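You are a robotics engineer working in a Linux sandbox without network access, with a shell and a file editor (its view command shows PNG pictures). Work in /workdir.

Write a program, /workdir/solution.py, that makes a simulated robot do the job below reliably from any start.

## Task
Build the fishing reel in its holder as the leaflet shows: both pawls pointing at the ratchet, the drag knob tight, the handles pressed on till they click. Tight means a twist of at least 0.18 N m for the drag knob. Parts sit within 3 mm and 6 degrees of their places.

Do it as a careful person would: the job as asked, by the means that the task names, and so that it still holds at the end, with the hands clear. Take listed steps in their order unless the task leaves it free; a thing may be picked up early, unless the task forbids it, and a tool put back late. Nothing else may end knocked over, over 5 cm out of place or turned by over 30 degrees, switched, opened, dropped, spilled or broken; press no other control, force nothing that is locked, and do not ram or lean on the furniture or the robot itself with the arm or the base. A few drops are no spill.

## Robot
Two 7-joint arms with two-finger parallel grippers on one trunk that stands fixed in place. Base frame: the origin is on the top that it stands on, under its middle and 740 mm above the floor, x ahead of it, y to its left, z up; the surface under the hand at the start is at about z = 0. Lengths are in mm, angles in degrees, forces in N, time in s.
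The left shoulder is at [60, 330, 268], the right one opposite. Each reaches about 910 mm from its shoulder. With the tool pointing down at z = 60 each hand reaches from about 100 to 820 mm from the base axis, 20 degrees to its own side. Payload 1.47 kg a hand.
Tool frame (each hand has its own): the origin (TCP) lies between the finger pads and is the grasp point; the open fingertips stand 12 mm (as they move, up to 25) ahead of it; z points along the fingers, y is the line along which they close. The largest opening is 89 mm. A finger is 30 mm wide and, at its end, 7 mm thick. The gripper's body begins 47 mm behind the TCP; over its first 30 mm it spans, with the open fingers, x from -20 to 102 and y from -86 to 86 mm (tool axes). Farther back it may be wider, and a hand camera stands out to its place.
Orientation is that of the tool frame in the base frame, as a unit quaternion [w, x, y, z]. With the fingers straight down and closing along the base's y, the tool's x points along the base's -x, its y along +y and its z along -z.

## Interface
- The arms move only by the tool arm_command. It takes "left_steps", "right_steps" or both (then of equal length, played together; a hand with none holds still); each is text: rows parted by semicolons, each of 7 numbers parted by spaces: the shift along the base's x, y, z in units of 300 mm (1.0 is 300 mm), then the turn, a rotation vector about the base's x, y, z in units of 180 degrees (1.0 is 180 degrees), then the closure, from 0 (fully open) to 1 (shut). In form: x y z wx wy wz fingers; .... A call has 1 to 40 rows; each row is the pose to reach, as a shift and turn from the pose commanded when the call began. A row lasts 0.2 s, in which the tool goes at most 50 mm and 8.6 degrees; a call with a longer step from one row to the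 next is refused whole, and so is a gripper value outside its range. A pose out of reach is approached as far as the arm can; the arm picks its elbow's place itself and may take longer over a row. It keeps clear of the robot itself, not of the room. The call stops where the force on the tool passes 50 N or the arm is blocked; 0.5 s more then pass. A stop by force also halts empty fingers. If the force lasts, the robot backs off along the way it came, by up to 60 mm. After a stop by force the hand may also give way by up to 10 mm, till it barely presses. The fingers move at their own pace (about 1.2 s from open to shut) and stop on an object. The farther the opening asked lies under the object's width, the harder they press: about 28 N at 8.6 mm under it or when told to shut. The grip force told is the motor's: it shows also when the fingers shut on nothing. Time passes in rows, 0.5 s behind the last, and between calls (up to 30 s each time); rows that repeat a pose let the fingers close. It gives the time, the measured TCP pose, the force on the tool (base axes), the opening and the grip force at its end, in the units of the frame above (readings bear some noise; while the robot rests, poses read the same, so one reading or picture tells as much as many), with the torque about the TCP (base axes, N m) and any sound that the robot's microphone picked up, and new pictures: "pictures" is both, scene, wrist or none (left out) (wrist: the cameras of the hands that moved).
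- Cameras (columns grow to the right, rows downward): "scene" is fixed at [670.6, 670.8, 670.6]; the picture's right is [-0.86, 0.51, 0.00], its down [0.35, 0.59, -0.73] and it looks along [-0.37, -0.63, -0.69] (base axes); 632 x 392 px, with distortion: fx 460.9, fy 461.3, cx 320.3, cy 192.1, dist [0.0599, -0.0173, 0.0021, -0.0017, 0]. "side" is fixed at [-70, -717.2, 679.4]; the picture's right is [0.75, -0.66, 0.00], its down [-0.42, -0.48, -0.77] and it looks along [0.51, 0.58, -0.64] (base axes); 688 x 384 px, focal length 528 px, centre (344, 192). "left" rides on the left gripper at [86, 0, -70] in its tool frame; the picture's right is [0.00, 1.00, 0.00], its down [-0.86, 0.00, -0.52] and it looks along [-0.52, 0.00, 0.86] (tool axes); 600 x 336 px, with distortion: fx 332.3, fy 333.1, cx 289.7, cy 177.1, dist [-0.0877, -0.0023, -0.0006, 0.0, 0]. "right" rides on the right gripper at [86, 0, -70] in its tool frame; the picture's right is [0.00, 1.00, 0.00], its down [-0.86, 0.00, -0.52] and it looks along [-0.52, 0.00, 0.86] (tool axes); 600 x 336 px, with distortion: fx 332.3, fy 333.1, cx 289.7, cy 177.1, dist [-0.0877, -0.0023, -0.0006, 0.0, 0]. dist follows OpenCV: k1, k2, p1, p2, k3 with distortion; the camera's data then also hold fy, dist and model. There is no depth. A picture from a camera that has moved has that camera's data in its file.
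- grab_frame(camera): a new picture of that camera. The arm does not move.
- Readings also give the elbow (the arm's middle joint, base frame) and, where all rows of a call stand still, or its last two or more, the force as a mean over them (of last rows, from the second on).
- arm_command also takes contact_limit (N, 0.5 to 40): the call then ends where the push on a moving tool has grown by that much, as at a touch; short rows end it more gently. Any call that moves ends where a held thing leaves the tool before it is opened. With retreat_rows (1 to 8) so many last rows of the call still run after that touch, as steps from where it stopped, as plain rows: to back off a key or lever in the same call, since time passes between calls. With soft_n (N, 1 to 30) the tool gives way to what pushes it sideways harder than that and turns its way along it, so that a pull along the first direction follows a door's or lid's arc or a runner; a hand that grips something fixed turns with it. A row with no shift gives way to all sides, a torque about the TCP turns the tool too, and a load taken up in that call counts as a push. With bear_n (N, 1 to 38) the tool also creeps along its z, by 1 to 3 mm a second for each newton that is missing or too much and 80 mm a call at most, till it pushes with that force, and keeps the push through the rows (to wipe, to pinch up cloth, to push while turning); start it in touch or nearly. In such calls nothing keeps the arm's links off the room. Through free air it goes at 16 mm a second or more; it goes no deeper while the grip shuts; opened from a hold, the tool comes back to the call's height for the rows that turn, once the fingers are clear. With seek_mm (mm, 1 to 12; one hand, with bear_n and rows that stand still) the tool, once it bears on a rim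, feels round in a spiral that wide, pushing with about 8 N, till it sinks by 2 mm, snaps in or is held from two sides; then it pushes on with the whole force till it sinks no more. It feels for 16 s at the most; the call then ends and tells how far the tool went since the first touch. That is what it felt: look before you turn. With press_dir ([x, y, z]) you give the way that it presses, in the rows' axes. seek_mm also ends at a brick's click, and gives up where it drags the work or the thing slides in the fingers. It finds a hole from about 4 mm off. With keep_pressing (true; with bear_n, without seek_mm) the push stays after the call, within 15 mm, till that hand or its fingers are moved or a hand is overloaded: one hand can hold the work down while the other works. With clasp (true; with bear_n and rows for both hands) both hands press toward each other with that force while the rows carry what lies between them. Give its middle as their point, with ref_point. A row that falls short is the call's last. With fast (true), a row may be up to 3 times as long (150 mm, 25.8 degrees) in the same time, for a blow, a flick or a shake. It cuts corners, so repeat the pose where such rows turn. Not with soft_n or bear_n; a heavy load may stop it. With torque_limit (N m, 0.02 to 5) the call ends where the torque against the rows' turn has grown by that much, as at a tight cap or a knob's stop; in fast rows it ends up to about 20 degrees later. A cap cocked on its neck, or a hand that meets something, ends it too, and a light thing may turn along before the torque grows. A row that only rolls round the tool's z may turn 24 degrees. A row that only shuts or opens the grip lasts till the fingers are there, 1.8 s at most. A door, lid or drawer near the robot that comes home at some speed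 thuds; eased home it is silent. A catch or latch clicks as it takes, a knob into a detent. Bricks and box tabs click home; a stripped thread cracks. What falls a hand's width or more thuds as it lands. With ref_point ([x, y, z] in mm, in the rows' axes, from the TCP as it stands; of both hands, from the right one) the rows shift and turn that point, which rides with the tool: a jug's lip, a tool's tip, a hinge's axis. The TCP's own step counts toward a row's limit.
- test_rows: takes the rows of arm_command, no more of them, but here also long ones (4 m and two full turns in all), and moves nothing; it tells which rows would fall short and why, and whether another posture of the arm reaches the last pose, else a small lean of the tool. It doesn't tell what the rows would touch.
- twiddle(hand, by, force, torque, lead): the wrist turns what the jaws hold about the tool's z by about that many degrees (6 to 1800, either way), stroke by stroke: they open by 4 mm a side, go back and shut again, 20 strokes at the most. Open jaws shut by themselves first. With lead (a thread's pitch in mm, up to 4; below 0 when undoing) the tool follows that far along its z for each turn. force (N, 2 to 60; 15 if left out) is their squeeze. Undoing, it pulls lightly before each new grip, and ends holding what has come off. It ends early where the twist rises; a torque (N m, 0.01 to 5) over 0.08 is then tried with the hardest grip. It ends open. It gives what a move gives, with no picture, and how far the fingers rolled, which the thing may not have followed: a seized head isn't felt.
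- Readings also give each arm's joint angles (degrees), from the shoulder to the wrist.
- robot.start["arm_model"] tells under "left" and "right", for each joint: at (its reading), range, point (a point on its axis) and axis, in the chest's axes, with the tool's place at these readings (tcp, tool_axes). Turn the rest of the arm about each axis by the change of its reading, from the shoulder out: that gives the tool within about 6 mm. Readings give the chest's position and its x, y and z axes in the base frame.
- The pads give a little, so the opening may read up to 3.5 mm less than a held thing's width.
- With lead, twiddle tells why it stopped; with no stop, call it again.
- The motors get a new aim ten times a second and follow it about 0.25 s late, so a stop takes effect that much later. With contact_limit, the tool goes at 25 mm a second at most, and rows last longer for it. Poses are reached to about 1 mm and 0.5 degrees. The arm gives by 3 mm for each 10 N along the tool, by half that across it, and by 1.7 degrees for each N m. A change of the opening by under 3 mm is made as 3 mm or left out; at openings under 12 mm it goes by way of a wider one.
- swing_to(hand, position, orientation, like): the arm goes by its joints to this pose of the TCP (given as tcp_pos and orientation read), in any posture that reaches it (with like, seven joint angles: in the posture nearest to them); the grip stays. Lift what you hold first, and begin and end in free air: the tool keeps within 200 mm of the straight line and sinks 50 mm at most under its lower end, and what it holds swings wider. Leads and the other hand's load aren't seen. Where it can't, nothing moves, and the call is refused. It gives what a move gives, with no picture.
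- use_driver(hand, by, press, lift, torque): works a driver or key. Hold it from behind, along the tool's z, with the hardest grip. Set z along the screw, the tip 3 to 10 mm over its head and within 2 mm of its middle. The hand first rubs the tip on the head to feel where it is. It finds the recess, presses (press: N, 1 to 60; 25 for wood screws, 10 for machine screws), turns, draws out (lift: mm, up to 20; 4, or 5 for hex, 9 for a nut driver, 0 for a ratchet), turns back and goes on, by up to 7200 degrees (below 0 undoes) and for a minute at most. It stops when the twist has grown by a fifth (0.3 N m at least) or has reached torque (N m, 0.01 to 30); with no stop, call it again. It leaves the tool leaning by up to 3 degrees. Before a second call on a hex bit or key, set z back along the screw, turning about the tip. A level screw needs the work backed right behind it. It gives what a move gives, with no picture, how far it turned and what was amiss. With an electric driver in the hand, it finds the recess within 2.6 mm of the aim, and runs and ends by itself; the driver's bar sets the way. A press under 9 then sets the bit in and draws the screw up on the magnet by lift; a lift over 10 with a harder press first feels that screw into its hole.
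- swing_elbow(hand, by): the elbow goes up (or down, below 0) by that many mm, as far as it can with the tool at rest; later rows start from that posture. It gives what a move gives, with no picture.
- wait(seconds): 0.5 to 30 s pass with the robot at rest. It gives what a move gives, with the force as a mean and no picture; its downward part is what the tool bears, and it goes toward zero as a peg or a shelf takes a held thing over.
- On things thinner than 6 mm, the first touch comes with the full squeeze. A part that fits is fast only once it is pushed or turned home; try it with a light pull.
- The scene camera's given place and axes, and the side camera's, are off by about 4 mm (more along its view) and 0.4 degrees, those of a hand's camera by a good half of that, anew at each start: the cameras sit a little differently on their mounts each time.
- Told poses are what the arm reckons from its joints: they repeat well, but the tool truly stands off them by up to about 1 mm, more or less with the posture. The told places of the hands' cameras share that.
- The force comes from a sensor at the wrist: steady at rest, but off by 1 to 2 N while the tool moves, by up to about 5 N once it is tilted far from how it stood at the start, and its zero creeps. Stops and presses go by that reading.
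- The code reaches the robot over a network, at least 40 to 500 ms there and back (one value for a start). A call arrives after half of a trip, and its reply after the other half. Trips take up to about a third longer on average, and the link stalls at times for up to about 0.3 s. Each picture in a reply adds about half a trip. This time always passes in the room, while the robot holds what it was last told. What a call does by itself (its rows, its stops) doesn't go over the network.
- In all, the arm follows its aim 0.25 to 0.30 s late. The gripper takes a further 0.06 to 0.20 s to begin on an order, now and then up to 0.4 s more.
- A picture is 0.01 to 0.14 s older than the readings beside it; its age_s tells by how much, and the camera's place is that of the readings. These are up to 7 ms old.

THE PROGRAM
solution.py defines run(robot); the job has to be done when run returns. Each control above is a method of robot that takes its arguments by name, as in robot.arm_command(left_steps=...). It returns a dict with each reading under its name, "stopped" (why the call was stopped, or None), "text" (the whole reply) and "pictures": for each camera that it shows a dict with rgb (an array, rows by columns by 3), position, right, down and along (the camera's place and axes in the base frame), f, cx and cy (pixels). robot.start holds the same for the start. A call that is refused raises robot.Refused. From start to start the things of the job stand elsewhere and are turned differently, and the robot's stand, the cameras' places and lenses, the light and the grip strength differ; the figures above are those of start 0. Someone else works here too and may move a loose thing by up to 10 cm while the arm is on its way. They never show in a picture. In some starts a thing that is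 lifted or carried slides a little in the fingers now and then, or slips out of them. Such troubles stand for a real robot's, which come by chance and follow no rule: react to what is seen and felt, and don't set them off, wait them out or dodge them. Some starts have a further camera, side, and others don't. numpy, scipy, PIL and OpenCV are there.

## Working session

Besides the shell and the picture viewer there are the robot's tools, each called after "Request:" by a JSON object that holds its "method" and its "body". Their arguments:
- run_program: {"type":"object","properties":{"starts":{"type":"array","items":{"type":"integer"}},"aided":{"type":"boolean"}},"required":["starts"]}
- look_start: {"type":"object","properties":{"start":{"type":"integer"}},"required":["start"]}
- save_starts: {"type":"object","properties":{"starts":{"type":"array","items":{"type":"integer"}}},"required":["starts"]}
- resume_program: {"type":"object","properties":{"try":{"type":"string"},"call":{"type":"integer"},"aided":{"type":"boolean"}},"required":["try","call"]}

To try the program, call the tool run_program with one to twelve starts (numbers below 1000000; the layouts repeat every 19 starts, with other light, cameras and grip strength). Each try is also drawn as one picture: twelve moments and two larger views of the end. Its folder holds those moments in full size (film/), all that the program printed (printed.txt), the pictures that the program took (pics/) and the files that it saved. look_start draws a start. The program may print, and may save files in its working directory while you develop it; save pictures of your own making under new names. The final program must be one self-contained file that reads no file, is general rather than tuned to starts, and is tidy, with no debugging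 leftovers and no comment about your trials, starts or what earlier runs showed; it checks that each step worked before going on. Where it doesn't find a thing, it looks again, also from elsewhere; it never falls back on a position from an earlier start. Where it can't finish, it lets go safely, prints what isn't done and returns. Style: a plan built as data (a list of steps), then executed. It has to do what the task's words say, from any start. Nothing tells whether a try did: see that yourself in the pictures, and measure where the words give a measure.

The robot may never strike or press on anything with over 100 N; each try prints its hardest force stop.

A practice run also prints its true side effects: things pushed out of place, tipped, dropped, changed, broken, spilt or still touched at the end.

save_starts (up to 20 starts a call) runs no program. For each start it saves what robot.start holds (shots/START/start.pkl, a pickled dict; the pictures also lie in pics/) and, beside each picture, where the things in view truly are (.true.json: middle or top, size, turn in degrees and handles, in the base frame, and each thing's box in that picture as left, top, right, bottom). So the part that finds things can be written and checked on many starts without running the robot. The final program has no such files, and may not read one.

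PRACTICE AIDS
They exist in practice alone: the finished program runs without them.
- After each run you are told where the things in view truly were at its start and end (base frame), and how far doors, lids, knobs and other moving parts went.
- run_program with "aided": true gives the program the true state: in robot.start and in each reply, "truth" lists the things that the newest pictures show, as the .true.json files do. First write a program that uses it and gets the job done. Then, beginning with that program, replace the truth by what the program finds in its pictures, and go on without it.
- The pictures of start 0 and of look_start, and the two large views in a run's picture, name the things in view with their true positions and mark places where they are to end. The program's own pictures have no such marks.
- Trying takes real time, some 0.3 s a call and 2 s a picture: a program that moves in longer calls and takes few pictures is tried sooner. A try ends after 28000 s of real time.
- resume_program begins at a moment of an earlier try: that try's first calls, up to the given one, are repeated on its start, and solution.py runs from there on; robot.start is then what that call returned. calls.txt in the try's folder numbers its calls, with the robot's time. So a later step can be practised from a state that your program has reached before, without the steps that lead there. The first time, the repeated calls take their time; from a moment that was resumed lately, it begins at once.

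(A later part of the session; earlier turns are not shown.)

```bash
cd /workdir; cat src/d_vision.py src/e_arm.py
```

```text
# ---------------------------------------------------------------- pictures

SIGHT_LINE = np.r_[np.arange(0.8, 20, 0.8), np.arange(20, 130, 2.0)]


class Image:
    """What views and charts share: free marks the pixels that count, foreign those that are not table."""

    def paint(self, layer, cloud, value):
        hull = cv2.convexHull(np.clip(self.project(cloud) * 16, -6e4, 6e4).astype(np.int32))
        cv2.fillConvexPoly(layer, hull, value, shift=4)

    def hide(self, cloud):
        """Leaves out what lies behind the convex hull of some points."""
        self.paint(self.free, cloud, 0)

    def silhouette(self, thing, grown=0):
        layer = np.zeros_like(self.free)
        for slab in thing.shape.slabs:
            self.paint(layer, apply(thing.pose, slab), 1)
        return cv2.dilate(layer, disc(grown))

    def leave_out(self, things, grown=2):
        for thing in things:
            self.free[self.silhouette(thing, grown) > 0] = 0

    def match(self, thing, reach):
        """Slides a thing by up to reach pixels to where its silhouette stands out best; returns how well, up to 1."""
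        inside = self.silhouette(thing)
        around = cv2.dilate(inside, disc(4)) - inside
        if not inside.any():
            return 0.0
        x, y, w, h = cv2.boundingRect(around)
        stencil = (inside / inside.sum() - around / around.sum())[y:y + h, x:x + w].astype(np.float32)
        evidence = np.pad((self.foreign - 0.5) * self.free, reach)[y:y + h + 2 * reach, x:x + w + 2 * reach]
        _, score, _, best = cv2.minMaxLoc(cv2.matchTemplate(evidence.astype(np.float32), stencil, cv2.TM_CCORR))
        middle = thing.middle
        thing.pose = shift(*self.on_level(self.project(middle) + best - reach, middle[2]) - middle) @ thing.pose
        return score

    def search(self, kind, poses, reach):
        """A thing of the kind, slid from one of the poses to where it matches best, and how well it does."""
        tries = [Thing(kind, pose) for pose in poses]
        scores = [self.match(thing, reach) for thing in tries]
        return tries[np.argmax(scores)], max(scores)


def disc(radius):
    return cv2.getStructuringElement(cv2.MORPH_ELLIPSE, (2 * radius + 1, 2 * radius + 1))


class View(Image):
    """A picture from a hand's camera, with the camera's place and lens."""

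    def __init__(self, picture, tool, width, mount):
        self.image = picture["rgb"].astype(np.float32)
        self.tool = tool
        self.told = shift(*picture["position"])
        self.told[:3, :3] = Rotation.from_matrix(np.c_[picture["right"], picture["down"], picture["along"]]).as_matrix()
        self.pose = self.told @ mount
        self.focal = np.array([picture["f"], picture.get("fy", picture["f"])])
        self.centre = np.array([picture["cx"], picture["cy"]])
        self.dist = np.array(picture.get("dist", np.zeros(5)), float)
        self.free = np.pad(np.ones(np.subtract(self.image.shape[:2], 6), np.uint8), 3)
        for cloud in finger_clouds(width):
            self.hide(apply(tool, cloud))
        self.foreign = self.unlike_table()

    @property
    def eye(self):
        return self.pose[:3, 3]

    def project(self, points):
        local = (points - self.eye) @ self.pose[:3, :3]
        x, y = np.moveaxis(local[..., :2] / np.maximum(local[..., 2:], 1.0), -1, 0)
        k1, k2, p1, p2, k3 = self.dist
        r2 = np.minimum(x * x + y * y, 2.0)
        gain = 1 + r2 * (k1 + r2 * (k2 + r2 * k3))
        bent = [x * gain + 2 * p1 * x * y + p2 * (r2 + 2 * x * x), y * gain + 2 * p2 * x * y + p1 * (r2 + 2 * y * y)]
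        return np.stack(bent, -1) * self.focal + self.centre

    def on_level(self, pixel, z):
        """The point at height z that shows at a pixel."""
        lens = np.array([[self.focal[0], 0, self.centre[0]], [0, self.focal[1], self.centre[1]], [0, 0, 1]])
        ray = self.pose[:3, :3] @ np.r_[cv2.undistortPoints(np.array([[pixel]], float), lens, self.dist).ravel(), 1]
        return self.eye + ray * (z - self.eye[2]) / ray[2]

    def sample(self, layer, pixels):
        """A layer's values at a two-dimensional array of pixels; zero outside the picture."""
        return cv2.remap(layer, pixels.astype(np.float32), None, cv2.INTER_LINEAR)

    def unlike_table(self):
        """0 where the table shows and 1 elsewhere: in any light, only the table has R B well over G G."""
        red, green, blue = np.moveaxis(np.log(cv2.GaussianBlur(self.image, (0, 0), 0.7) + 6), -1, 0)
        tint = red + blue - 2 * green
        usual = max(np.percentile(tint[self.free > 0], 80), 0.25)
        nearby = cv2.morphologyEx(cv2.GaussianBlur(tint, (0, 0), 3), cv2.MORPH_CLOSE, np.ones((71, 71)))
        return np.clip((0.8 - tint / np.clip(nearby, 0.45 * usual, usual)) / 0.55, 0, 1)

    def edges(self, thing, solids):
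        """The points on a thing's edges that no solids hide from this view, and their tangents, in its frame."""
        points, tangents = thing.shape.edges(apply(inv(thing.pose), self.eye))
        in_room = apply(thing.pose, points)
        seen = self.sample(self.free, self.project(in_room)[None])[0] > 0
        rays = self.eye - in_room[seen]
        rays /= norm(rays, axis=1, keepdims=True)
        march = (in_room[seen, None] + rays[:, None] * SIGHT_LINE[:, None]).reshape(-1, 3)
        hidden = np.any([other.shape.holds(apply(inv(other.pose), march)) for other in solids], 0)
        seen[seen] = ~hidden.reshape(-1, len(SIGHT_LINE)).any(1)
        return points[seen], tangents[seen]

    def across(self, points, tangents):
        """The pixels of edge points, with the directions along and across the edge."""
        pixels = self.project(points)
        along = self.project(points + 0.1 * tangents) - pixels
        along /= norm(along, axis=1, keepdims=True) + 1e-9
        return pixels, along, along[:, ::-1] * (-1, 1)

    def snap(self, points, tangents, reach):
        """The picture's nearest edge within reach of each point: pixel, normal and strength from 0 to 1."""
        pixels, along, normal = self.across(points, tangents)
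        steps = np.arange(-reach - 2, reach + 2.01, 0.5)
        line = pixels[:, None] + steps[:, None] * normal[:, None]
        profile = np.mean([self.sample(self.image, line + k * along[:, None]) for k in (-1, 0, 1)], 0)
        slope = 2 * norm(gaussian_filter1d(profile, 1.3, axis=1, order=1, mode="nearest"), axis=2)
        peak = (slope >= np.roll(slope, 1, 1)) & (slope > np.roll(slope, -1, 1)) & (np.abs(steps) <= reach)
        best = np.argmax(np.sqrt(slope * peak) * np.exp(-0.5 * (steps / (0.6 * reach)) ** 2), 1)
        best, rows = np.clip(best, 1, len(steps) - 2), np.arange(len(points))
        before, top, after = (slope[rows, best + k] for k in (-1, 0, 1))
        offset = steps[best] + 0.5 * np.clip(0.5 * (before - after) / np.minimum(before - 2 * top + after, -1e-6), -1, 1)
        contrast = top * peak[rows, best] / (profile.mean((1, 2)) + 30)
        return pixels + offset[:, None] * normal, normal, np.clip((contrast - 0.025) / 0.09, 0, 1)


class Chart(Image):
    """The table from straight above, put together from views: a cell is foreign if none shows table there."""

    CELL = 2.5
    CORNER = np.array([-100.0, -640.0])

    def __init__(self, views):
        cells = np.stack(np.meshgrid(np.arange(360), np.arange(512)), -1)
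        points = np.dstack([self.CORNER + self.CELL * cells, np.full(cells.shape[:2], 3.0)])
        self.foreign = np.ones(cells.shape[:2], np.float32)
        self.free = np.zeros(cells.shape[:2], np.uint8)
        for view in views:
            pixels = view.project(points)
            seen = view.sample(view.free * 255, pixels) == 255
            shown = view.sample(cv2.dilate(view.foreign, disc(1)), pixels)
            self.foreign[seen] = np.minimum(self.foreign, shown)[seen]
            self.free[seen] = 1
        _, labels, stats, _ = cv2.connectedComponentsWithStats(self.free * (self.foreign < 0.5), connectivity=4)
        self.bare = (labels == 1 + stats[1:, cv2.CC_STAT_AREA].argmax()).astype(np.uint8)
        self.table = cv2.convexHull(cv2.findNonZero(self.bare))
        self.far_edge = self.on_level(self.table[:, 0].max(0), 0)[0]

    def project(self, points):
        return (points[..., :2] - self.CORNER) / self.CELL

    def on_level(self, cell, z):
        return np.r_[self.CORNER + self.CELL * np.asarray(cell), z]

    def specks(self):
        """The middles of patches on the table that are as small as a small part."""
        _, _, stats, middles = cv2.connectedComponentsWithStats(self.free * (self.foreign > 0.5))
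        return [self.on_level(middle, 0) for (*_, w, h, area), middle in zip(stats[1:], middles[1:])
                if area * self.CELL ** 2 > 70 and max(w, h) * self.CELL < 80
                and cv2.pointPolygonTest(self.table, tuple(middle), True) > 2]


def finger_clouds(width):
    """Corners of boxes round the fingers and their links, in the tool frame."""
    tip, half = fingertip(width), width / 2
    boxes = [(16, -0.5, 8.5, tip + 0.3, tip - 60), (12, 0, 15, tip - 13, tip - 60), (16, 0, 25, tip - 44, tip - 70)]
    return [np.array([(x, side * (half + y), z) for x in (-reach, reach) for y in ys for z in (z0, z1)])
            for side in (-1, 1) for reach, *ys, z0, z1 in boxes]


def fit(views, group, leeway, fixed=(), axes=np.eye(4), reaches=(5, 3, 2, 1.5, 1.5), mount=False):
    """Moves a group of things as one till their edges lie on those in the pictures; returns the share that does.

    leeway is the spread of three shifts and three turns along the axes, about the first thing's middle.
    Fixed things only hide others. With mount, the camera's seat on the hand is fitted too.
    """
    starts, eyes = [thing.pose for thing in group], [view.pose for view in views]
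    pivot = shift(*group[0].middle - axes[:3, 3]) @ axes
    leeway = np.r_[leeway, np.repeat([3, 0.3], 3) * mount]
    active = np.flatnonzero(leeway)
    state = np.zeros(12)

    def misses(values):
        for thing, start in zip(group, starts):
            thing.pose = pivot @ nudge(values[:6]) @ inv(pivot) @ start
        for view, eye in zip(views, eyes):
            view.pose = eye @ nudge(values[6:])
        return np.concatenate([np.sum((view.project(apply(thing.pose, points)) - pixels) * normals, 1)
                               for view, thing, points, pixels, normals, _ in matches])

    for reach in reaches:
        matches = []
        for view in views:
            for thing in group:
                points, tangents = view.edges(thing, {*group, *fixed})
                if len(points):
                    found = view.snap(apply(thing.pose, points), tangents @ thing.pose[:3, :3].T, reach)
                    matches.append((view, thing, points, *found))
        if not matches:
            return 0.0
        strength = np.concatenate([match[5] for match in matches])
        miss = misses(state)
        J = np.array([(misses(state + 0.01 * np.eye(12)[i]) - miss) / 0.01 for i in active]).T
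        prior, step = leeway[active] ** -2.0, np.zeros(len(active))
        for _ in range(8):
            weight = strength / (1 + ((miss + J @ step) / (0.25 * reach)) ** 2)
            step = np.linalg.solve(J.T @ (J * weight[:, None]) + np.diag(prior),
                                   -J.T @ (weight * miss) - prior * state[active])
        state[active] += step
        met = strength * np.exp(-0.5 * (misses(state) / 0.7) ** 2)
    return met.sum() / max(len(met), 20)


def settle(view, thing, fixed=(), reaches=(5, 3, 2, 1.5, 1.5)):
    """Fits a thing that rests on something level."""
    turns = thing.kind.period or 20 < tilt_of(thing.pose) < 160
    return fit([view], [thing], (3, 3, 0, 0, 0, 10 if turns else 0), fixed, reaches=reaches)


def recognise(view, point, kinds):
    """The thing of one of the kinds that lies on the table near a point, or None."""
    tries = [Thing(kind, shift(*point[:2]) @ rest) for kind in kinds for rests in kind.rests(15) for rest in rests]
    covers = np.array([view.match(thing, 24) for thing in tries])
    tries = [thing for thing, cover in zip(tries, covers) if cover > max(covers.max() - 0.12, 0.35)]
    scores = [settle(view, thing) * view.match(thing, 0) for thing in tries]
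    note("recognise", point, ranking(tries, scores), covers.max())
    return tries[np.argmax(scores)] if tries and max(scores) > 0.2 else None


# ---------------------------------------------------------------- the room and the arms

CARRY = 110     # height at which fingertips and loads pass over all that lies on the table
CAMERA = np.array([86.0, 0.0, -70.0])
SIGHT = np.array([-0.517, 0.0, 0.856])
TRUNK = Kind("trunk", Shape(Turned([(62, 0), (62, 120)]), Turned([(45, 120), (45, 600)], (-15, 0))))
COLUMN = Kind("arm's column", Shape(Turned([(68, 0), (68, 15)]), Turned([(56, 15), (56, 330)])))
WALL = Kind("wall", Shape(Prism(rectangle(0, 20, -800, 800), 0, 900)))


class Room:
    """What is known to stand about. Things on the table are glimpsed at first, and loose once seen from close by."""

    def __init__(self):
        self.body = [Thing(TRUNK, np.eye(4))]
        self.furniture = []
        self.glimpsed = []
        self.loose = []
        self.reel = []
        self.chart = None

    @property
    def things(self):
        return self.body + self.furniture + self.glimpsed + self.loose + self.reel

    def gap(self, centres, radii, skip=()):
        """The least gap between each set of balls and the things."""
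        gaps = [thing.gap(centres) - radii for thing in self.things if thing not in skip]
        return np.min(gaps + [np.where(radii > 10, centres[..., 2] - radii, np.inf)], (0, 2))

    def free_spots(self, near, skip):
        """Places on the table with bare top all round, nearest first and well apart."""
        bare = cv2.distanceTransform(self.chart.bare, cv2.DIST_L2, 5)
        spots = np.array([(x, y, 0.0) for x in range(200, 560, 20) for y in range(-440, 441, 20)])
        column, row = self.chart.project(spots).astype(int).T
        room = np.minimum(bare[row, column] * self.chart.CELL, self.gap(spots[:, None], np.zeros(1), [skip]))
        chosen = []
        for spot in sorted(spots[room > skip.shape.radius + 35], key=lambda spot: norm(spot - near)):
            if all(norm(spot - other) > 70 for other in chosen):
                chosen.append(spot)
        return chosen[:6]


class Arm:
    """One arm with its gripper and camera."""

    def __init__(self, robot, side, readings, room):
        self.robot, self.side, self.readings, self.room = robot, side, readings, room
        chest = shift(*readings["chest position"])
        chest[:3, :3] = np.transpose(readings["chest axes"])
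        self.chain = Chain(readings["arm_model"][side], chest)
        self.outward = np.sign(self.chain.shoulder[1])
        self.column = Thing(COLUMN, shift(*self.chain.shoulder[:2]))
        self.home = pointing((150, 570 * self.outward, 330), 0)
        self.parked = self.chain.solve(self.home[None], self.chain.plain(self.home)[None])[0][0]
        self.other = None
        self.aim = self.tool
        self.opening = FULL_WIDTH
        self.mount = np.eye(4)
        self.load = None
        self.in_hand = None
        self.refused = []
        room.body.append(self.column)

    def read(self, name):
        return np.array(self.readings[f"{self.side}_{name}"], float)

    @property
    def tool(self):
        T = shift(*self.read("tcp_pos"))
        T[:3, :3] = Rotation.from_quat(np.roll(self.read("orientation"), -1)).as_matrix()
        return T

    def look(self):
        picture = self.robot.grab_frame(camera=self.side)["pictures"][self.side]
        return View(picture, self.tool, float(self.read("width")), self.mount)

    def take_reply(self, reply):
        """Notes the readings and returns why the call was stopped, if it was."""
        self.readings.update(reply)
        if reply["stopped"]:
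            self.aim = self.tool
        if self.load:
            self.load.pose = self.tool @ self.in_hand
            if self.read("width") < self.load.kind.width - 5:
                lost, self.load = self.load, None
                raise Trouble(f"the {lost.kind.name} slipped out of the fingers")
        return reply["stopped"]

    def rows(self, way, spin, count, **options):
        """Shifts and turns the tool evenly, in so many rows; returns why it was stopped, if it was."""
        calls = int(np.ceil(count / 40))
        count = int(np.ceil(count / calls))
        step = np.r_[way, spin] / calls
        text = "; ".join(" ".join(f"{value:.6f}" for value in (*step * (i + 1) / count / np.repeat([300, 180], 3),
                                                                 1 - self.opening / FULL_WIDTH)) for i in range(count))
        for _ in range(calls):
            reply = self.robot.arm_command(**{f"{self.side}_steps": text}, **options)
            self.aim = shift(*self.aim[:3, 3] + step[:3]) @ turn(*step[3:]) @ shift(*-self.aim[:3, 3]) @ self.aim
            if self.take_reply(reply):
                return reply["stopped"]
        return None

    def slide(self, pose, pace=15, **options):
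        """Goes straight to a pose close by, at most pace mm a row; returns why it was stopped, if it was."""
        way, spin = pose[:3, 3] - self.aim[:3, 3], rotvec(pose @ inv(self.aim))
        return self.rows(way, spin, np.ceil(max(norm(way) / pace, norm(spin) / 6, 1)), **options)

    def grip(self, opening):
        self.opening = min(opening, FULL_WIDTH)
        self.rows(np.zeros(3), np.zeros(3), 1)

    def headroom(self, tool):
        """How far the tool has to rise from a pose till fingertips and load are at carrying height."""
        points = [(x, 0, 25) for x in (-15, 15)]
        if self.load:
            points = np.vstack([points, apply(self.in_hand, self.load.shape.cloud)])
        return max(CARRY - apply(tool, points)[:, 2].min(), 0)

    def rise(self):
        if self.headroom(self.aim) > 3 and self.slide(shift(z=self.headroom(self.aim)) @ self.aim):
            raise Trouble("the hand was held back as it rose")

    def gap(self, joints, width, load=(), skip=()):
        """The least gap between the arm and the room or the other arm, for each posture."""
        centres, radii = self.chain.balls(joints, width, load)
        others, sizes = self.other.chain.balls(self.other.parked[None], FULL_WIDTH)
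        between = norm(centres[:, :, None] - others[:, :15], axis=3) - radii[:, None] - sizes[:15]
        return np.min([self.room.gap(centres[:, 5:], radii[5:], skip), between.min((1, 2)),
                       self.room.gap(centres[:, :5], radii[:5], [self.column])], 0)

    def postures(self, tools, width, skip=()):
        """For each tool pose, the posture at carrying height over it, and a cost: inf if the way down is not clear."""
        goals = np.array(tools)
        joints = np.array([self.chain.plain(tool) for tool in tools])
        rises = np.array([self.headroom(tool) for tool in tools])
        gaps = np.full(len(tools), 100.0)
        for _ in range(3):
            alive = np.flatnonzero(gaps > 0)
            if len(alive):
                joints[alive], reached = self.chain.solve(goals[alive], joints[alive])
                gaps[alive] = np.minimum(gaps[alive], np.where(reached, self.gap(joints[alive], width, skip=skip), -1))
                goals[:, 2, 3] += rises / 2
        costs = oddness(joints)
        costs = np.where((gaps > 0) & (costs < 170), costs + 1500 / (np.abs(gaps) + 10), np.inf)
        for posture in self.refused:
            costs += 300 * (np.abs(joints - posture).max(1) < 35)
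        return joints, costs

    def drawn_in(self, joints):
        """A high posture near the shoulder, turned as the given one is."""
        azimuth = self.chain.azimuth(self.chain.forward(joints[None])[0][0, :3, 3])
        return np.r_[self.chain.sense * azimuth, -25, 0, 125, 0, 80, joints[6]]

    def route(self, goal):
        """Postures on a clear way to the goal."""
        start = self.read("joint angles")
        load = np.zeros((0, 4))
        if self.load:
            load = np.insert(apply(self.in_hand, self.load.shape.cloud[::4]), 3, 4, axis=1)
        ends = self.gap(np.array([start, goal]), self.opening, load)
        near, far = self.drawn_in(start), self.drawn_in(goal)
        for stops in ([goal], [near, goal], [far, goal], [near, far, goal]):
            path = np.vstack([np.linspace(a, b, 30) for a, b in zip([start] + stops, stops)])
            if self.gap(path, self.opening, load).min() > min(ends.min() - 2, 12):
                return stops
        self.refused.append(goal)
        raise Trouble("there is no clear way for the arm")

    def swing(self, joints, pose=None, splits=2):
        """Goes by the joints to a posture, in two halves if the robot finds no way."""
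        pose = self.chain.forward(joints[None])[0][0] if pose is None else pose
        quaternion = np.roll(Rotation.from_matrix(pose[:3, :3]).as_quat(), 1)
        try:
            reply = self.robot.swing_to(hand=self.side, position=pose[:3, 3].tolist(),
                                        orientation=quaternion.tolist(), like=joints.tolist())
        except self.robot.Refused as refusal:
            note("refused", self.side, self.read("joint angles"), joints, refusal)
            if not splits:
                self.refused.append(joints)
                raise Trouble(f"the arm cannot go there: {refusal}") from refusal
            self.swing((self.read("joint angles") + joints) / 2, None, splits - 1)
            self.swing(joints, pose, splits - 1)
            return
        self.aim = pose.copy()
        if self.take_reply(reply):
            raise Trouble(f"the arm was stopped on its way: {reply['stopped']}")

    def go(self, tool, joints=None):
        """Goes to a tool pose, or to carrying height over it, with the other arm out of the way."""
        if tool is not self.home:
            self.other.park()
        pose = shift(z=self.headroom(tool)) @ tool
        if joints is None:
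            (joints,), (cost,) = self.postures([pose], self.opening)
            if cost == np.inf:
                raise Trouble("a pose is out of the arm's reach")
        joints = self.chain.solve(pose[None], joints[None])[0][0]
        self.rise()
        for stop in self.route(joints)[:-1]:
            self.swing(stop)
        self.swing(joints, pose)

    @property
    def idle(self):
        return norm(self.aim[:3, 3] - self.home[:3, 3]) < 20

    def park(self):
        if not self.idle:
            self.go(self.home, self.parked)


def eyeing(point, distance, head, lean):
    """The tool's pose from which its camera has a point at that distance, a little above the picture's middle."""
    tool = pointing((0, 0, 0), head, lean)
    return shift(*point - apply(tool, CAMERA + distance * (SIGHT + (0.1, 0, 0.06)))) @ tool
```

```bash
cd /workdir; cat src/f_job.py src/g_plan.py 
```

```text
# ---------------------------------------------------------------- finding and moving parts

SURVEY = [(450, 300, 0, -31), (340, 430, 90, -31), (310, 330, 0, -10), (210, 120, -20, -31), (330, 40, -90, -31)]
CALIBRATION = [(240, -70, 0), (240, 100, 0), (360, 100, -31), (240, 10, -31), (240, 10, 8)]
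SPARE = 8       # by so much the fingers stand wider than a part before they take it and after they let go


@dataclass
class Way:
    """How a part is carried: the tool's pose on it, the pose that it is to get, and the postures over both ends."""
    arm: Arm
    part: Thing
    grasp: np.ndarray
    goal: np.ndarray
    start: np.ndarray
    end: np.ndarray


def upright(part):
    return tilt_of(part.pose) < 20


def axis_of(part):
    """The heading from a lying part's bottom to its top."""
    return np.degrees(np.arctan2(part.pose[1, 2], part.pose[0, 2]))


def leaning(point, head, lean, width, inset):
    """The leaning tool with the low corners of its fingertips at a point's height, inset mm past it."""
    side = np.sign(lean)
    return flat(*point, head) @ pointing((side * inset, 0, 0), 0, lean) @ shift(-15 * side, 0, -fingertip(width))


def grasps(part, leans=(0,)):
    """Tool poses on a part, in its own frame: across its axis, and straight down or at other leans."""
    kind = part.kind
    if not upright(part):
        point = np.r_[part.middle[:2], part.middle[2] - kind.width / 2 + 2]
        return [inv(part.pose) @ leaning(point, axis_of(part) + head, lean, kind.width, 2)
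                for head in (0, 180) for lean in leans]
    heads, tips = kind.heads, kind.tips
    if any(leans) and kind.round_from:
        heads, tips = range(0, 360, 15), kind.round_from
    return [leaning((0, 0, tips), head, lean, kind.width, 2) for head in heads for lean in leans]


def grasps_to_stand(part):
    """Tool poses on a lying part that lean so far over its top end that it can be stood up."""
    point = np.r_[part.middle[:2] + polar(6, axis_of(part)), part.middle[2] - part.kind.width / 2 + 2]
    return [inv(part.pose) @ leaning(point, axis_of(part) + 180, lean, part.kind.width, 0) for lean in (-58, -50, -65)]


class Bench:
    """The two arms at the table: they find parts and carry them about."""

    def __init__(self, robot):
        self.readings = dict(robot.start)
        self.room = Room()
        self.arms = [Arm(robot, side, self.readings, self.room) for side in ("left", "right")]
        self.arms[0].other, self.arms[1].other = self.arms[::-1]
        self.surveys = 0

    def busy_first(self):
        return sorted(self.arms, key=lambda arm: arm.idle)

    def survey(self):
        """Looks over the whole table, each time from somewhat different places, and notes what lies there."""
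        room, views = self.room, []
        aside = 20 * np.sin(2.0 * self.surveys)
        self.surveys += 1
        for arm in self.busy_first():
            arm.rise()
            arm.grip(FULL_WIDTH)
            for x, y, head, lean in SURVEY:
                arm.go(pointing((x + abs(aside), (y + aside) * arm.outward, 330), (head + aside) * arm.outward, lean))
                views.append(arm.look())
                views[-1].leave_out(room.body + room.reel[1:])
        chart = room.chart = Chart(views)

        def search(kind, yaws, near=(350, 0), reach=620):
            thing, score = chart.search(kind, [flat(*near, 0, yaw) for yaw in yaws], int(reach / chart.CELL))
            note("chart", kind.name, thing.pose[:2, 3], yaw_of(thing.pose), score)
            if score < 0.45:
                return []
            chart.leave_out([thing], 3)
            return [thing]

        room.furniture = room.furniture or (search(LEAFLET, range(-24, 25, 2), (620, 0), 300)
                                            + [Thing(WALL, shift(chart.far_edge))])
        room.reel = room.reel or search(HOLDER, range(-20, 21, 2))
        chart.leave_out(room.furniture + room.reel, 3)
        fitted = [thing.kind for thing in room.reel]
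        room.loose = []
        room.glimpsed = [thing for kind in (FRAME, SPOOL, BOARD) if kind not in fitted
                         for thing in search(kind, [0] if kind is SPOOL else range(0, kind.period, 6))]
        room.glimpsed += [Thing(STRANGER, shift(*speck)) for speck in chart.specks()]
        note("specks", [thing.pose[:2, 3] for thing in room.glimpsed], chart.far_edge)

    def view_of(self, point, distance, heads=range(0, 360, 30), leans=(-10, -31, 10, 28), arms=None):
        """A picture of a point, by whichever hand gets there more easily, and that hand; None if neither does."""
        tools = [eyeing(point, distance, head, lean) for lean in leans for head in heads]
        options = []
        for arm in arms or self.arms:
            joints, costs = arm.postures(tools, FULL_WIDTH)
            costs += 40 * (np.arange(len(tools)) // len(heads)) + 30 * arm.idle + norm(point - arm.chain.shoulder) / 10
            options += zip(costs, [arm] * len(tools), tools, joints)
        cost, arm, tool, joints = min(options, key=lambda option: option[0])
        if cost == np.inf:
            return None
        arm.rise()
        arm.grip(FULL_WIDTH)
        arm.go(tool, joints)
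        return arm.look()

    def inspect(self, glimpse):
        """Takes a close look at something glimpsed, and at small things round it."""
        room = self.room
        view = self.view_of(glimpse.middle, 240)
        near = [glimpse] + [thing for thing in room.glimpsed if thing.kind is STRANGER and thing is not glimpse
                            and view and norm(view.project(thing.middle) - view.centre) < 130]
        for thing in near:
            room.glimpsed.remove(thing)
            found = None
            if view:
                view.leave_out([other for other in room.things if other.kind not in (STRANGER, WALL)])
                found = recognise(view, thing.middle, SMALL if thing.kind is STRANGER else [thing.kind])
            if found or not view or view.sample(view.foreign, view.project(thing.middle)[None, None]) > 0.5:
                room.loose.append(found or Thing(STRANGER, thing.pose))
            if found and found.kind is BOARD:
                for peg in PEGS:
                    washers = [Thing(kind, found.pose @ peg) for kind in (CORK, BRASS)]
                    scores = [settle(view, washer) for washer in washers]
                    note("peg", scores)
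                    if max(scores) > 0.35:
                        room.loose.append(washers[np.argmax(scores)])

    def find(self, kind):
        """A loose part of that kind."""
        room = self.room
        hints = [kind] + [BOARD] * (kind in (CORK, BRASS)) + [STRANGER] * (kind in SMALL)
        for again in range(3):
            if again:
                self.survey()
            while True:
                for thing in room.loose:
                    if thing.kind is kind:
                        return thing
                glimpses = [thing for thing in room.glimpsed if thing.kind in hints]
                if not glimpses:
                    break
                self.inspect(min(glimpses, key=lambda thing: (hints.index(thing.kind), norm(thing.middle))))
        raise Trouble(f"no {kind.name} is to be seen")

    def way(self, part, holds, goals):
        """The easiest way to bring a part to one of the goals with one of the grasps, or None."""
        width = part.kind.width + SPARE
        options = []
        for arm in self.arms:
            starts, costs = arm.postures([part.pose @ grasp for grasp in holds], width, [part])
            costs += norm(part.middle - arm.chain.shoulder) / 5
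            picks = [i for i in np.argsort(costs)[:max(200 // len(goals), 4)] if costs[i] < np.inf]
            pairs = [(i, goal) for i in picks for goal in goals]
            if pairs:
                ends, more = arm.postures([goal @ holds[i] for i, goal in pairs], width, [part])
                options += [(costs[i] + cost + abs(end[6] - starts[i, 6]) / 20, Way(arm, part, holds[i], goal, starts[i], end))
                            for (i, goal), end, cost in zip(pairs, ends, more) if cost < np.inf]
        return min(options, key=lambda option: option[0])[1] if options else None

    def way_for(self, part, goals):
        """The way to one of the goals if the part stands, or to a free spot where it is to stand if it lies."""
        if upright(part):
            return self.way(part, grasps(part), goals)
        spots = self.room.free_spots(part.middle, part)
        return self.way(part, grasps_to_stand(part), [flat(*spot, yaw) for spot in spots for yaw in range(0, 360, 30)])

    def fetch(self, kind, goals):
        """Takes a part that can go to one of the goals; it is stood up or put somewhere handier first if need be."""
        for _ in range(4):
            part = self.find(kind)
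            way = self.way_for(part, goals)
            ready = way and upright(part)
            way = way or self.way_aside(part, goals)
            self.pick(way)
            if ready:
                return way
            self.set_down(way)
        raise Trouble(f"the {kind.name} could not be made ready")

    def way_aside(self, part, goals):
        """A way to a free spot from which the part can be taken further."""
        lies = part.pose
        places = []
        for spot in self.room.free_spots((part.middle + self.room.reel[0].middle) / 2, part)[:3]:
            for yaw in range(0, 360, 45):
                part.pose = flat(*spot, yaw) @ shift(*-lies[:2, 3]) @ lies
                places += [part.pose] if self.way_for(part, goals[::3]) else []
        part.pose = lies
        for leans in ((0,), (0, -15, 15), (-25, 25, -35, 35, -50)):
            way = places and self.way(part, grasps(part, leans), places)
            if way:
                return way
        self.room.loose.remove(part)
        raise Trouble(f"the {part.kind.name} is out of reach")

    def pick(self, way):
        arm, part, room = way.arm, way.part, self.room
        arm.rise()
        arm.grip(part.kind.width + SPARE)
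        arm.go(part.pose @ way.grasp, way.start)
        room.loose.remove(part)
        for height in (40, 6):
            view = arm.look()
            share = settle(view, part, room.reel, (7, 5, 3, 2, 1.5, 1.5))
            note("pick look", part, share)
            if share < 0.25:
                raise Trouble(f"the {part.kind.name} is no longer where it was")
            if arm.slide(shift(z=height) @ part.pose @ way.grasp, 5, contact_limit=4):
                raise Trouble(f"the fingers met something over the {part.kind.name}")
        arm.slide(part.pose @ way.grasp, 1.5, contact_limit=3)
        short = norm((inv(arm.tool) @ part.pose @ way.grasp)[:3, 3])
        if short > 2.5:
            raise Trouble(f"the fingers met something beside the {part.kind.name}")
        arm.grip(0)
        note("gripped", arm.read("width"), short, arm.read("ft_force"))
        if abs(arm.read("width") - part.kind.width) > 2.5:
            arm.grip(part.kind.width + SPARE)
            raise Trouble(f"the {part.kind.name} is not in the fingers as it should be")
        in_hand = inv(arm.tool) @ part.pose
        arm.load, arm.in_hand = part, shift(y=-apply(in_hand, part.shape.middle)[1]) @ in_hand
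        arm.rise()
        self.watch_load(arm, arm.look())

    def watch_load(self, arm, view):
        """Notes how the part sits in the fingers now."""
        part = arm.load
        share = fit([view], [part], (0.7, 0.3, 0.2, 0, 0, 2 * bool(part.kind.period)), axes=view.tool, reaches=(3, 2, 1.5, 1.5))
        note("load", part, share, (inv(view.tool) @ part.pose @ inv(arm.in_hand))[:3, 3])
        arm.in_hand = inv(view.tool) @ part.pose

    def set_down(self, way):
        """Puts the part that is held on the table."""
        arm, part = way.arm, way.part
        arm.go(way.goal @ way.grasp, way.end)
        self.watch_load(arm, arm.look())
        for height, pace in ((5, 5), (-3, 1)):
            if arm.slide(shift(z=height) @ way.goal @ inv(arm.in_hand), pace, contact_limit=2.5):
                break
        note("set down", part, (part.pose @ inv(way.goal))[2, 3])
        self.let_go(arm)
        self.room.glimpsed.append(Thing(STRANGER, shift(*part.middle[:2])) if part.kind in SMALL else part)

    def let_go(self, arm, spare=SPARE):
        arm.load = None
        arm.grip(arm.read("width") + spare)
        arm.rise()


# ---------------------------------------------------------------- the steps

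class Survey:
    """Finds the holder and the parts."""

    def __str__(self):
        return "look over the table"

    def do(self, bench):
        for arm in bench.arms:
            arm.slide(shift(z=max(350 - arm.aim[2, 3], 0)) @ arm.aim, 40)
        bench.survey()
        if not bench.room.reel:
            raise Trouble("the holder is not to be seen")


class Calibrate:
    """Finds how each camera sits on its hand, from views of the holder."""

    def __str__(self):
        return "measure the cameras on the holder"

    def do(self, bench):
        holder, = bench.room.reel
        top = apply(holder.pose, (0, 0, 16))
        for arm in bench.busy_first():
            views = [bench.view_of(top, distance, [(head - 20) * arm.outward], [lean], [arm])
                     for distance, head, lean in CALIBRATION]
            views = [view for view in views if view]
            share = len(views) > 2 and fit(views, [holder], (5, 5, 0.1, 0, 0, 3), mount=True,
                                           reaches=(12, 9, 6, 4, 3, 2, 1.5, 1.5))
            note("calibrated", arm.side, len(views), share, holder, views[0].told, views[0].pose)
            if share < 0.35:
                raise Trouble("the holder does not look as it should")
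            arm.mount = inv(views[0].told) @ views[0].pose


def last(bench, kind):
    return next(thing for thing in reversed(bench.room.reel) if thing.kind is kind)


def sight_reel(bench, view, load=()):
    """Brings the reel to where a view shows it: first with its holder, then alone, since it has play in there."""
    reel = bench.room.reel
    share = fit([view], reel, (1.5, 1.5, 0.5, 0, 0, 0.5), load)
    note("reel", reel[0], share)
    if reel[1:]:
        inner = fit([view], reel[1:], (0.5, 0.5, 0, 0, 0, 2), [reel[0], *load], reaches=(4, 3, 2, 1.5))
        note("frame", inv(reel[0].pose) @ reel[1].pose, inner)
    if share < 0.2:
        raise Trouble("the reel does not look as it should")


def view_reel(bench):
    """A view of the reel from over its middle, with the reel brought to where that shows it."""
    holder = bench.room.reel[0]
    view = bench.view_of(apply(holder.pose, (0, 0, 40)), 215, [yaw_of(holder.pose)], [-12], bench.busy_first()[:1])
    sight_reel(bench, view)
    return view


PROBES = [(0, 0), (0, 0), *polar(1.0, np.array([0, 180, 90, 270])), *polar(2.0, np.arange(0, 360, 45))]


@dataclass
class Put:
    """Puts a part on its seat, which is given in the frame of the part that bears it."""
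    kind: Kind
    on: Kind
    seat: np.ndarray
    lead_in: float          # how far over the seat the part begins to go on
    slack: float = 1.5      # how far over the seat it may stay
    turns_free: bool = True

    def __str__(self):
        return f"put the {self.kind.name} on the {self.on.name}"

    def do(self, bench):
        base = last(bench, self.on)
        yaws = range(0, 360, 15 if self.turns_free else self.kind.period)
        way = bench.fetch(self.kind, [base.pose @ self.seat @ turn(z=yaw) for yaw in yaws])
        arm, part = way.arm, way.part
        seat = inv(base.pose) @ way.goal
        arm.go(way.goal @ way.grasp, way.end)
        self.lower(bench, arm, base, seat)
        bench.let_go(arm, 6)
        bench.room.reel.append(part)
        self.check(bench, part, base, seat)

    def lower(self, bench, arm, base, seat):
        """Aims by the camera and lowers gently; where the part is held up, tries a little to each side."""
        def tool_at(height, probe=(0, 0)):
            return shift(*arm.aim[:2, :2] @ probe, height) @ base.pose @ seat @ inv(arm.in_hand)

        height = self.lead_in + 6
        for number, probe in enumerate(PROBES):
            on_its_way = height < self.lead_in - 2
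            if not on_its_way:
                arm.slide(tool_at(height), 5, contact_limit=4)
                if number < 2:
                    view = arm.look()
                    sight_reel(bench, view, [arm.load])
                    bench.watch_load(arm, view)
            probe = np.multiply(probe, 0.5 if on_its_way else 1)
            arm.slide(tool_at(height - (2 if number == 0 else 0), probe), 2, contact_limit=4)
            for level, pace in ((self.lead_in - 14, 1.2), (3, 3), (-2.5, 1.2)):
                if 0 < level < height or level < -2:
                    if arm.slide(tool_at(level, probe), pace, contact_limit=min(3 + 2 * number * on_its_way, 12)):
                        break
            height = (inv(base.pose @ seat) @ arm.load.pose)[2, 3]
            note("lowered", self.kind.name, number, probe, height, self.lead_in, arm.read("ft_force"), (inv(base.pose @ seat) @ arm.load.pose)[:2, 3])
            if height < self.slack:
                return
            height += 1 if height < self.lead_in - 3 else 3
        raise Trouble(f"the {self.kind.name} does not go on")

    def check(self, bench, part, base, seat):
        """Looks whether the part sits as it should; if not, it counts as loose again."""
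        room = bench.room
        view = view_reel(bench)
        share = fit([view], [part], (0.5, 0.5, 1, 0, 0, 8 * bool(part.kind.period)), room.reel)
        error = inv(base.pose @ seat) @ part.pose
        note("check", part, share, error[:3, 3], yaw_of(error))
        if share < 0.25 or norm(error[:2, 3]) > 2 or error[2, 3] > self.slack + 1 or (
                not self.turns_free and abs(yaw_of(error)) > 3):
            room.reel.remove(part)
            room.loose.append(part)
            raise Trouble(f"the {part.kind.name} does not sit as it should")


@dataclass
class Tighten:
    """Screws the knob down, stroke by stroke, till it takes the twist."""
    torque: float
    seat: float             # the height on the frame at which the knob comes to bear
    pitch: float = 1.25
    stroke: float = 225

    def __str__(self):
        return "tighten the drag knob"

    def do(self, bench):
        arm, knob, frame = bench.busy_first()[0], last(bench, KNOB), last(bench, FRAME)
        axis = apply(frame.pose, (0, 0, self.seat + 4 + fingertip(KNOB.width)))
        first = arm.chain.azimuth(axis) + self.stroke / 2
        start = pointing(axis, first + wrap(yaw_of(knob.pose) - first, KNOB.period))
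        arm.grip(KNOB.width + 12)
        arm.go(start)
        if arm.slide(start, 4, contact_limit=4):
            raise Trouble("the fingers met something beside the drag knob")
        pace, tight = 15, False
        for stroke in range(20):
            zero = arm.read("wrist_torque")[2]
            arm.grip(0)
            turned = 0
            while turned < self.stroke - 3 and not tight:
                rest = self.stroke - turned if pace > 2 else 3
                stopped = arm.rows((0, 0, -rest / 360 * self.pitch), (0, 0, -rest), np.ceil(rest / pace), torque_limit=0.07 if pace > 2 else 0.3)
                turned = (heading_of(start) - heading_of(arm.aim) + 30) % 360 - 30
                twist = abs(arm.read("wrist_torque")[2] - zero)
                note("turn", stroke, turned, twist, stopped, arm.read("width"), arm.read("ft_force"), arm.tool[:3, 3] - axis)
                pace = 1.5 if stopped else pace
                tight = twist >= self.torque
            if tight:
                arm.rows((0, 0, 0), (0, 0, 3), 2)
                note("back", arm.read("wrist_torque"))
                break
            arm.grip(KNOB.width + 12)
            arm.rows(start[:3, 3] - arm.aim[:3, 3], (0, 0, turned), np.ceil(turned / 23))
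        bench.let_go(arm, 12)
        knob.pose = flat(*apply(frame.pose, (0, 0, self.seat)), heading_of(arm.aim))
        view = view_reel(bench)
        share = fit([view], [knob], (0.3, 0.3, 3, 0, 0, 8), bench.room.reel)
        note("knob", share, (inv(frame.pose) @ knob.pose)[:3, 3])
        if not tight:
            raise Trouble("the drag knob does not get tight")


@dataclass
class Press:
    """Presses the handle that was put on last with shut fingertips till it clicks."""
    most: float = 44

    def __str__(self):
        return "press the handle home"

    def do(self, bench):
        arm, handle = bench.busy_first()[0], last(bench, HANDLE)
        top = apply(handle.pose, (0, 0, HANDLE.shape.height + fingertip(0)))
        outward = yaw_of(last(bench, SPOOL).pose)
        tools = [pointing(top, outward + head) for head in (0, 180)]
        joints, costs = arm.postures(tools, 0, [handle])
        arm.grip(0)
        arm.go(tools[costs.argmin()], joints[costs.argmin()])
        arm.slide(shift(z=5) @ tools[costs.argmin()], 5, contact_limit=4)
        zero = arm.read("ft_force")[2]
        clicked, push = False, 0
        while not clicked and push < self.most - 6 and arm.tool[2, 3] > top[2] - 25:
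            arm.rows((0, 0, -1.8), (0, 0, 0), 2)
            push = arm.read("ft_force")[2] - zero
            clicked = "click" in bench.readings["text"]
            note("press", arm.tool[2, 3] - top[2], push, clicked)
        arm.rise()
        if not clicked:
            raise Trouble("the handle did not click")


PLAN = [
    Survey(),
    Calibrate(),
    Put(FRAME, on=HOLDER, seat=flat(0, 0, 16, -90), lead_in=8, turns_free=False),
    Put(RATCHET, on=FRAME, seat=flat(0, 0, 4), lead_in=69),
    Put(PAWL, on=FRAME, seat=flat(32.5, 0, 4, 180), lead_in=14, turns_free=False),
    Put(PAWL, on=FRAME, seat=flat(-32.5, 0, 4, 0), lead_in=14, turns_free=False),
    Put(CORK, on=FRAME, seat=flat(0, 0, 17), lead_in=56),
    Put(SPOOL, on=FRAME, seat=flat(0, 0, 22), lead_in=51, turns_free=False),
    Put(BRASS, on=FRAME, seat=flat(0, 0, 57), lead_in=16),
    Put(KNOB, on=FRAME, seat=flat(0, 0, 69), lead_in=4, slack=2),
    Tighten(torque=0.25, seat=61),
    Put(HANDLE, on=SPOOL, seat=flat(40, 0, 25), lead_in=12, slack=9),
    Press(),
    Put(HANDLE, on=SPOOL, seat=flat(-40, 0, 25), lead_in=12, slack=9),
    Press(),
]
ATTEMPTS = 4


def free_hands(bench):
    """Puts down what is held, opens the fingers and takes them up from the work."""
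    for arm in bench.arms:
        if arm.load:
            part = arm.load
            arm.rise()
            rest = shift(z=-apply(part.pose, part.shape.cloud)[:, 2].min()) @ shift(*-part.middle[:2]) @ part.pose
            goals = [flat(*spot, yaw) @ rest for spot in bench.room.free_spots(part.middle, part)
                     for yaw in range(0, 360, 45)]
            grasp = inv(arm.in_hand)
            ends, costs = arm.postures([goal @ grasp for goal in goals], part.kind.width + SPARE)
            bench.set_down(Way(arm, part, grasp, goals[costs.argmin()], None, ends[costs.argmin()]))
        arm.rise()


def run(robot):
    bench = Bench(robot)
    for number, step in enumerate(PLAN):
        for attempt in range(ATTEMPTS):
            try:
                note("STEP", step, attempt)
                free_hands(bench)
                step.do(bench)
                break
            except Trouble as trouble:
                print(f"{step}: {trouble}")
        else:
            print("Not done:", "; ".join(map(str, PLAN[number:])))
            break
    else:
        print("The reel is built.")
    free_hands(bench)
    for arm in bench.busy_first():
        arm.park()
```

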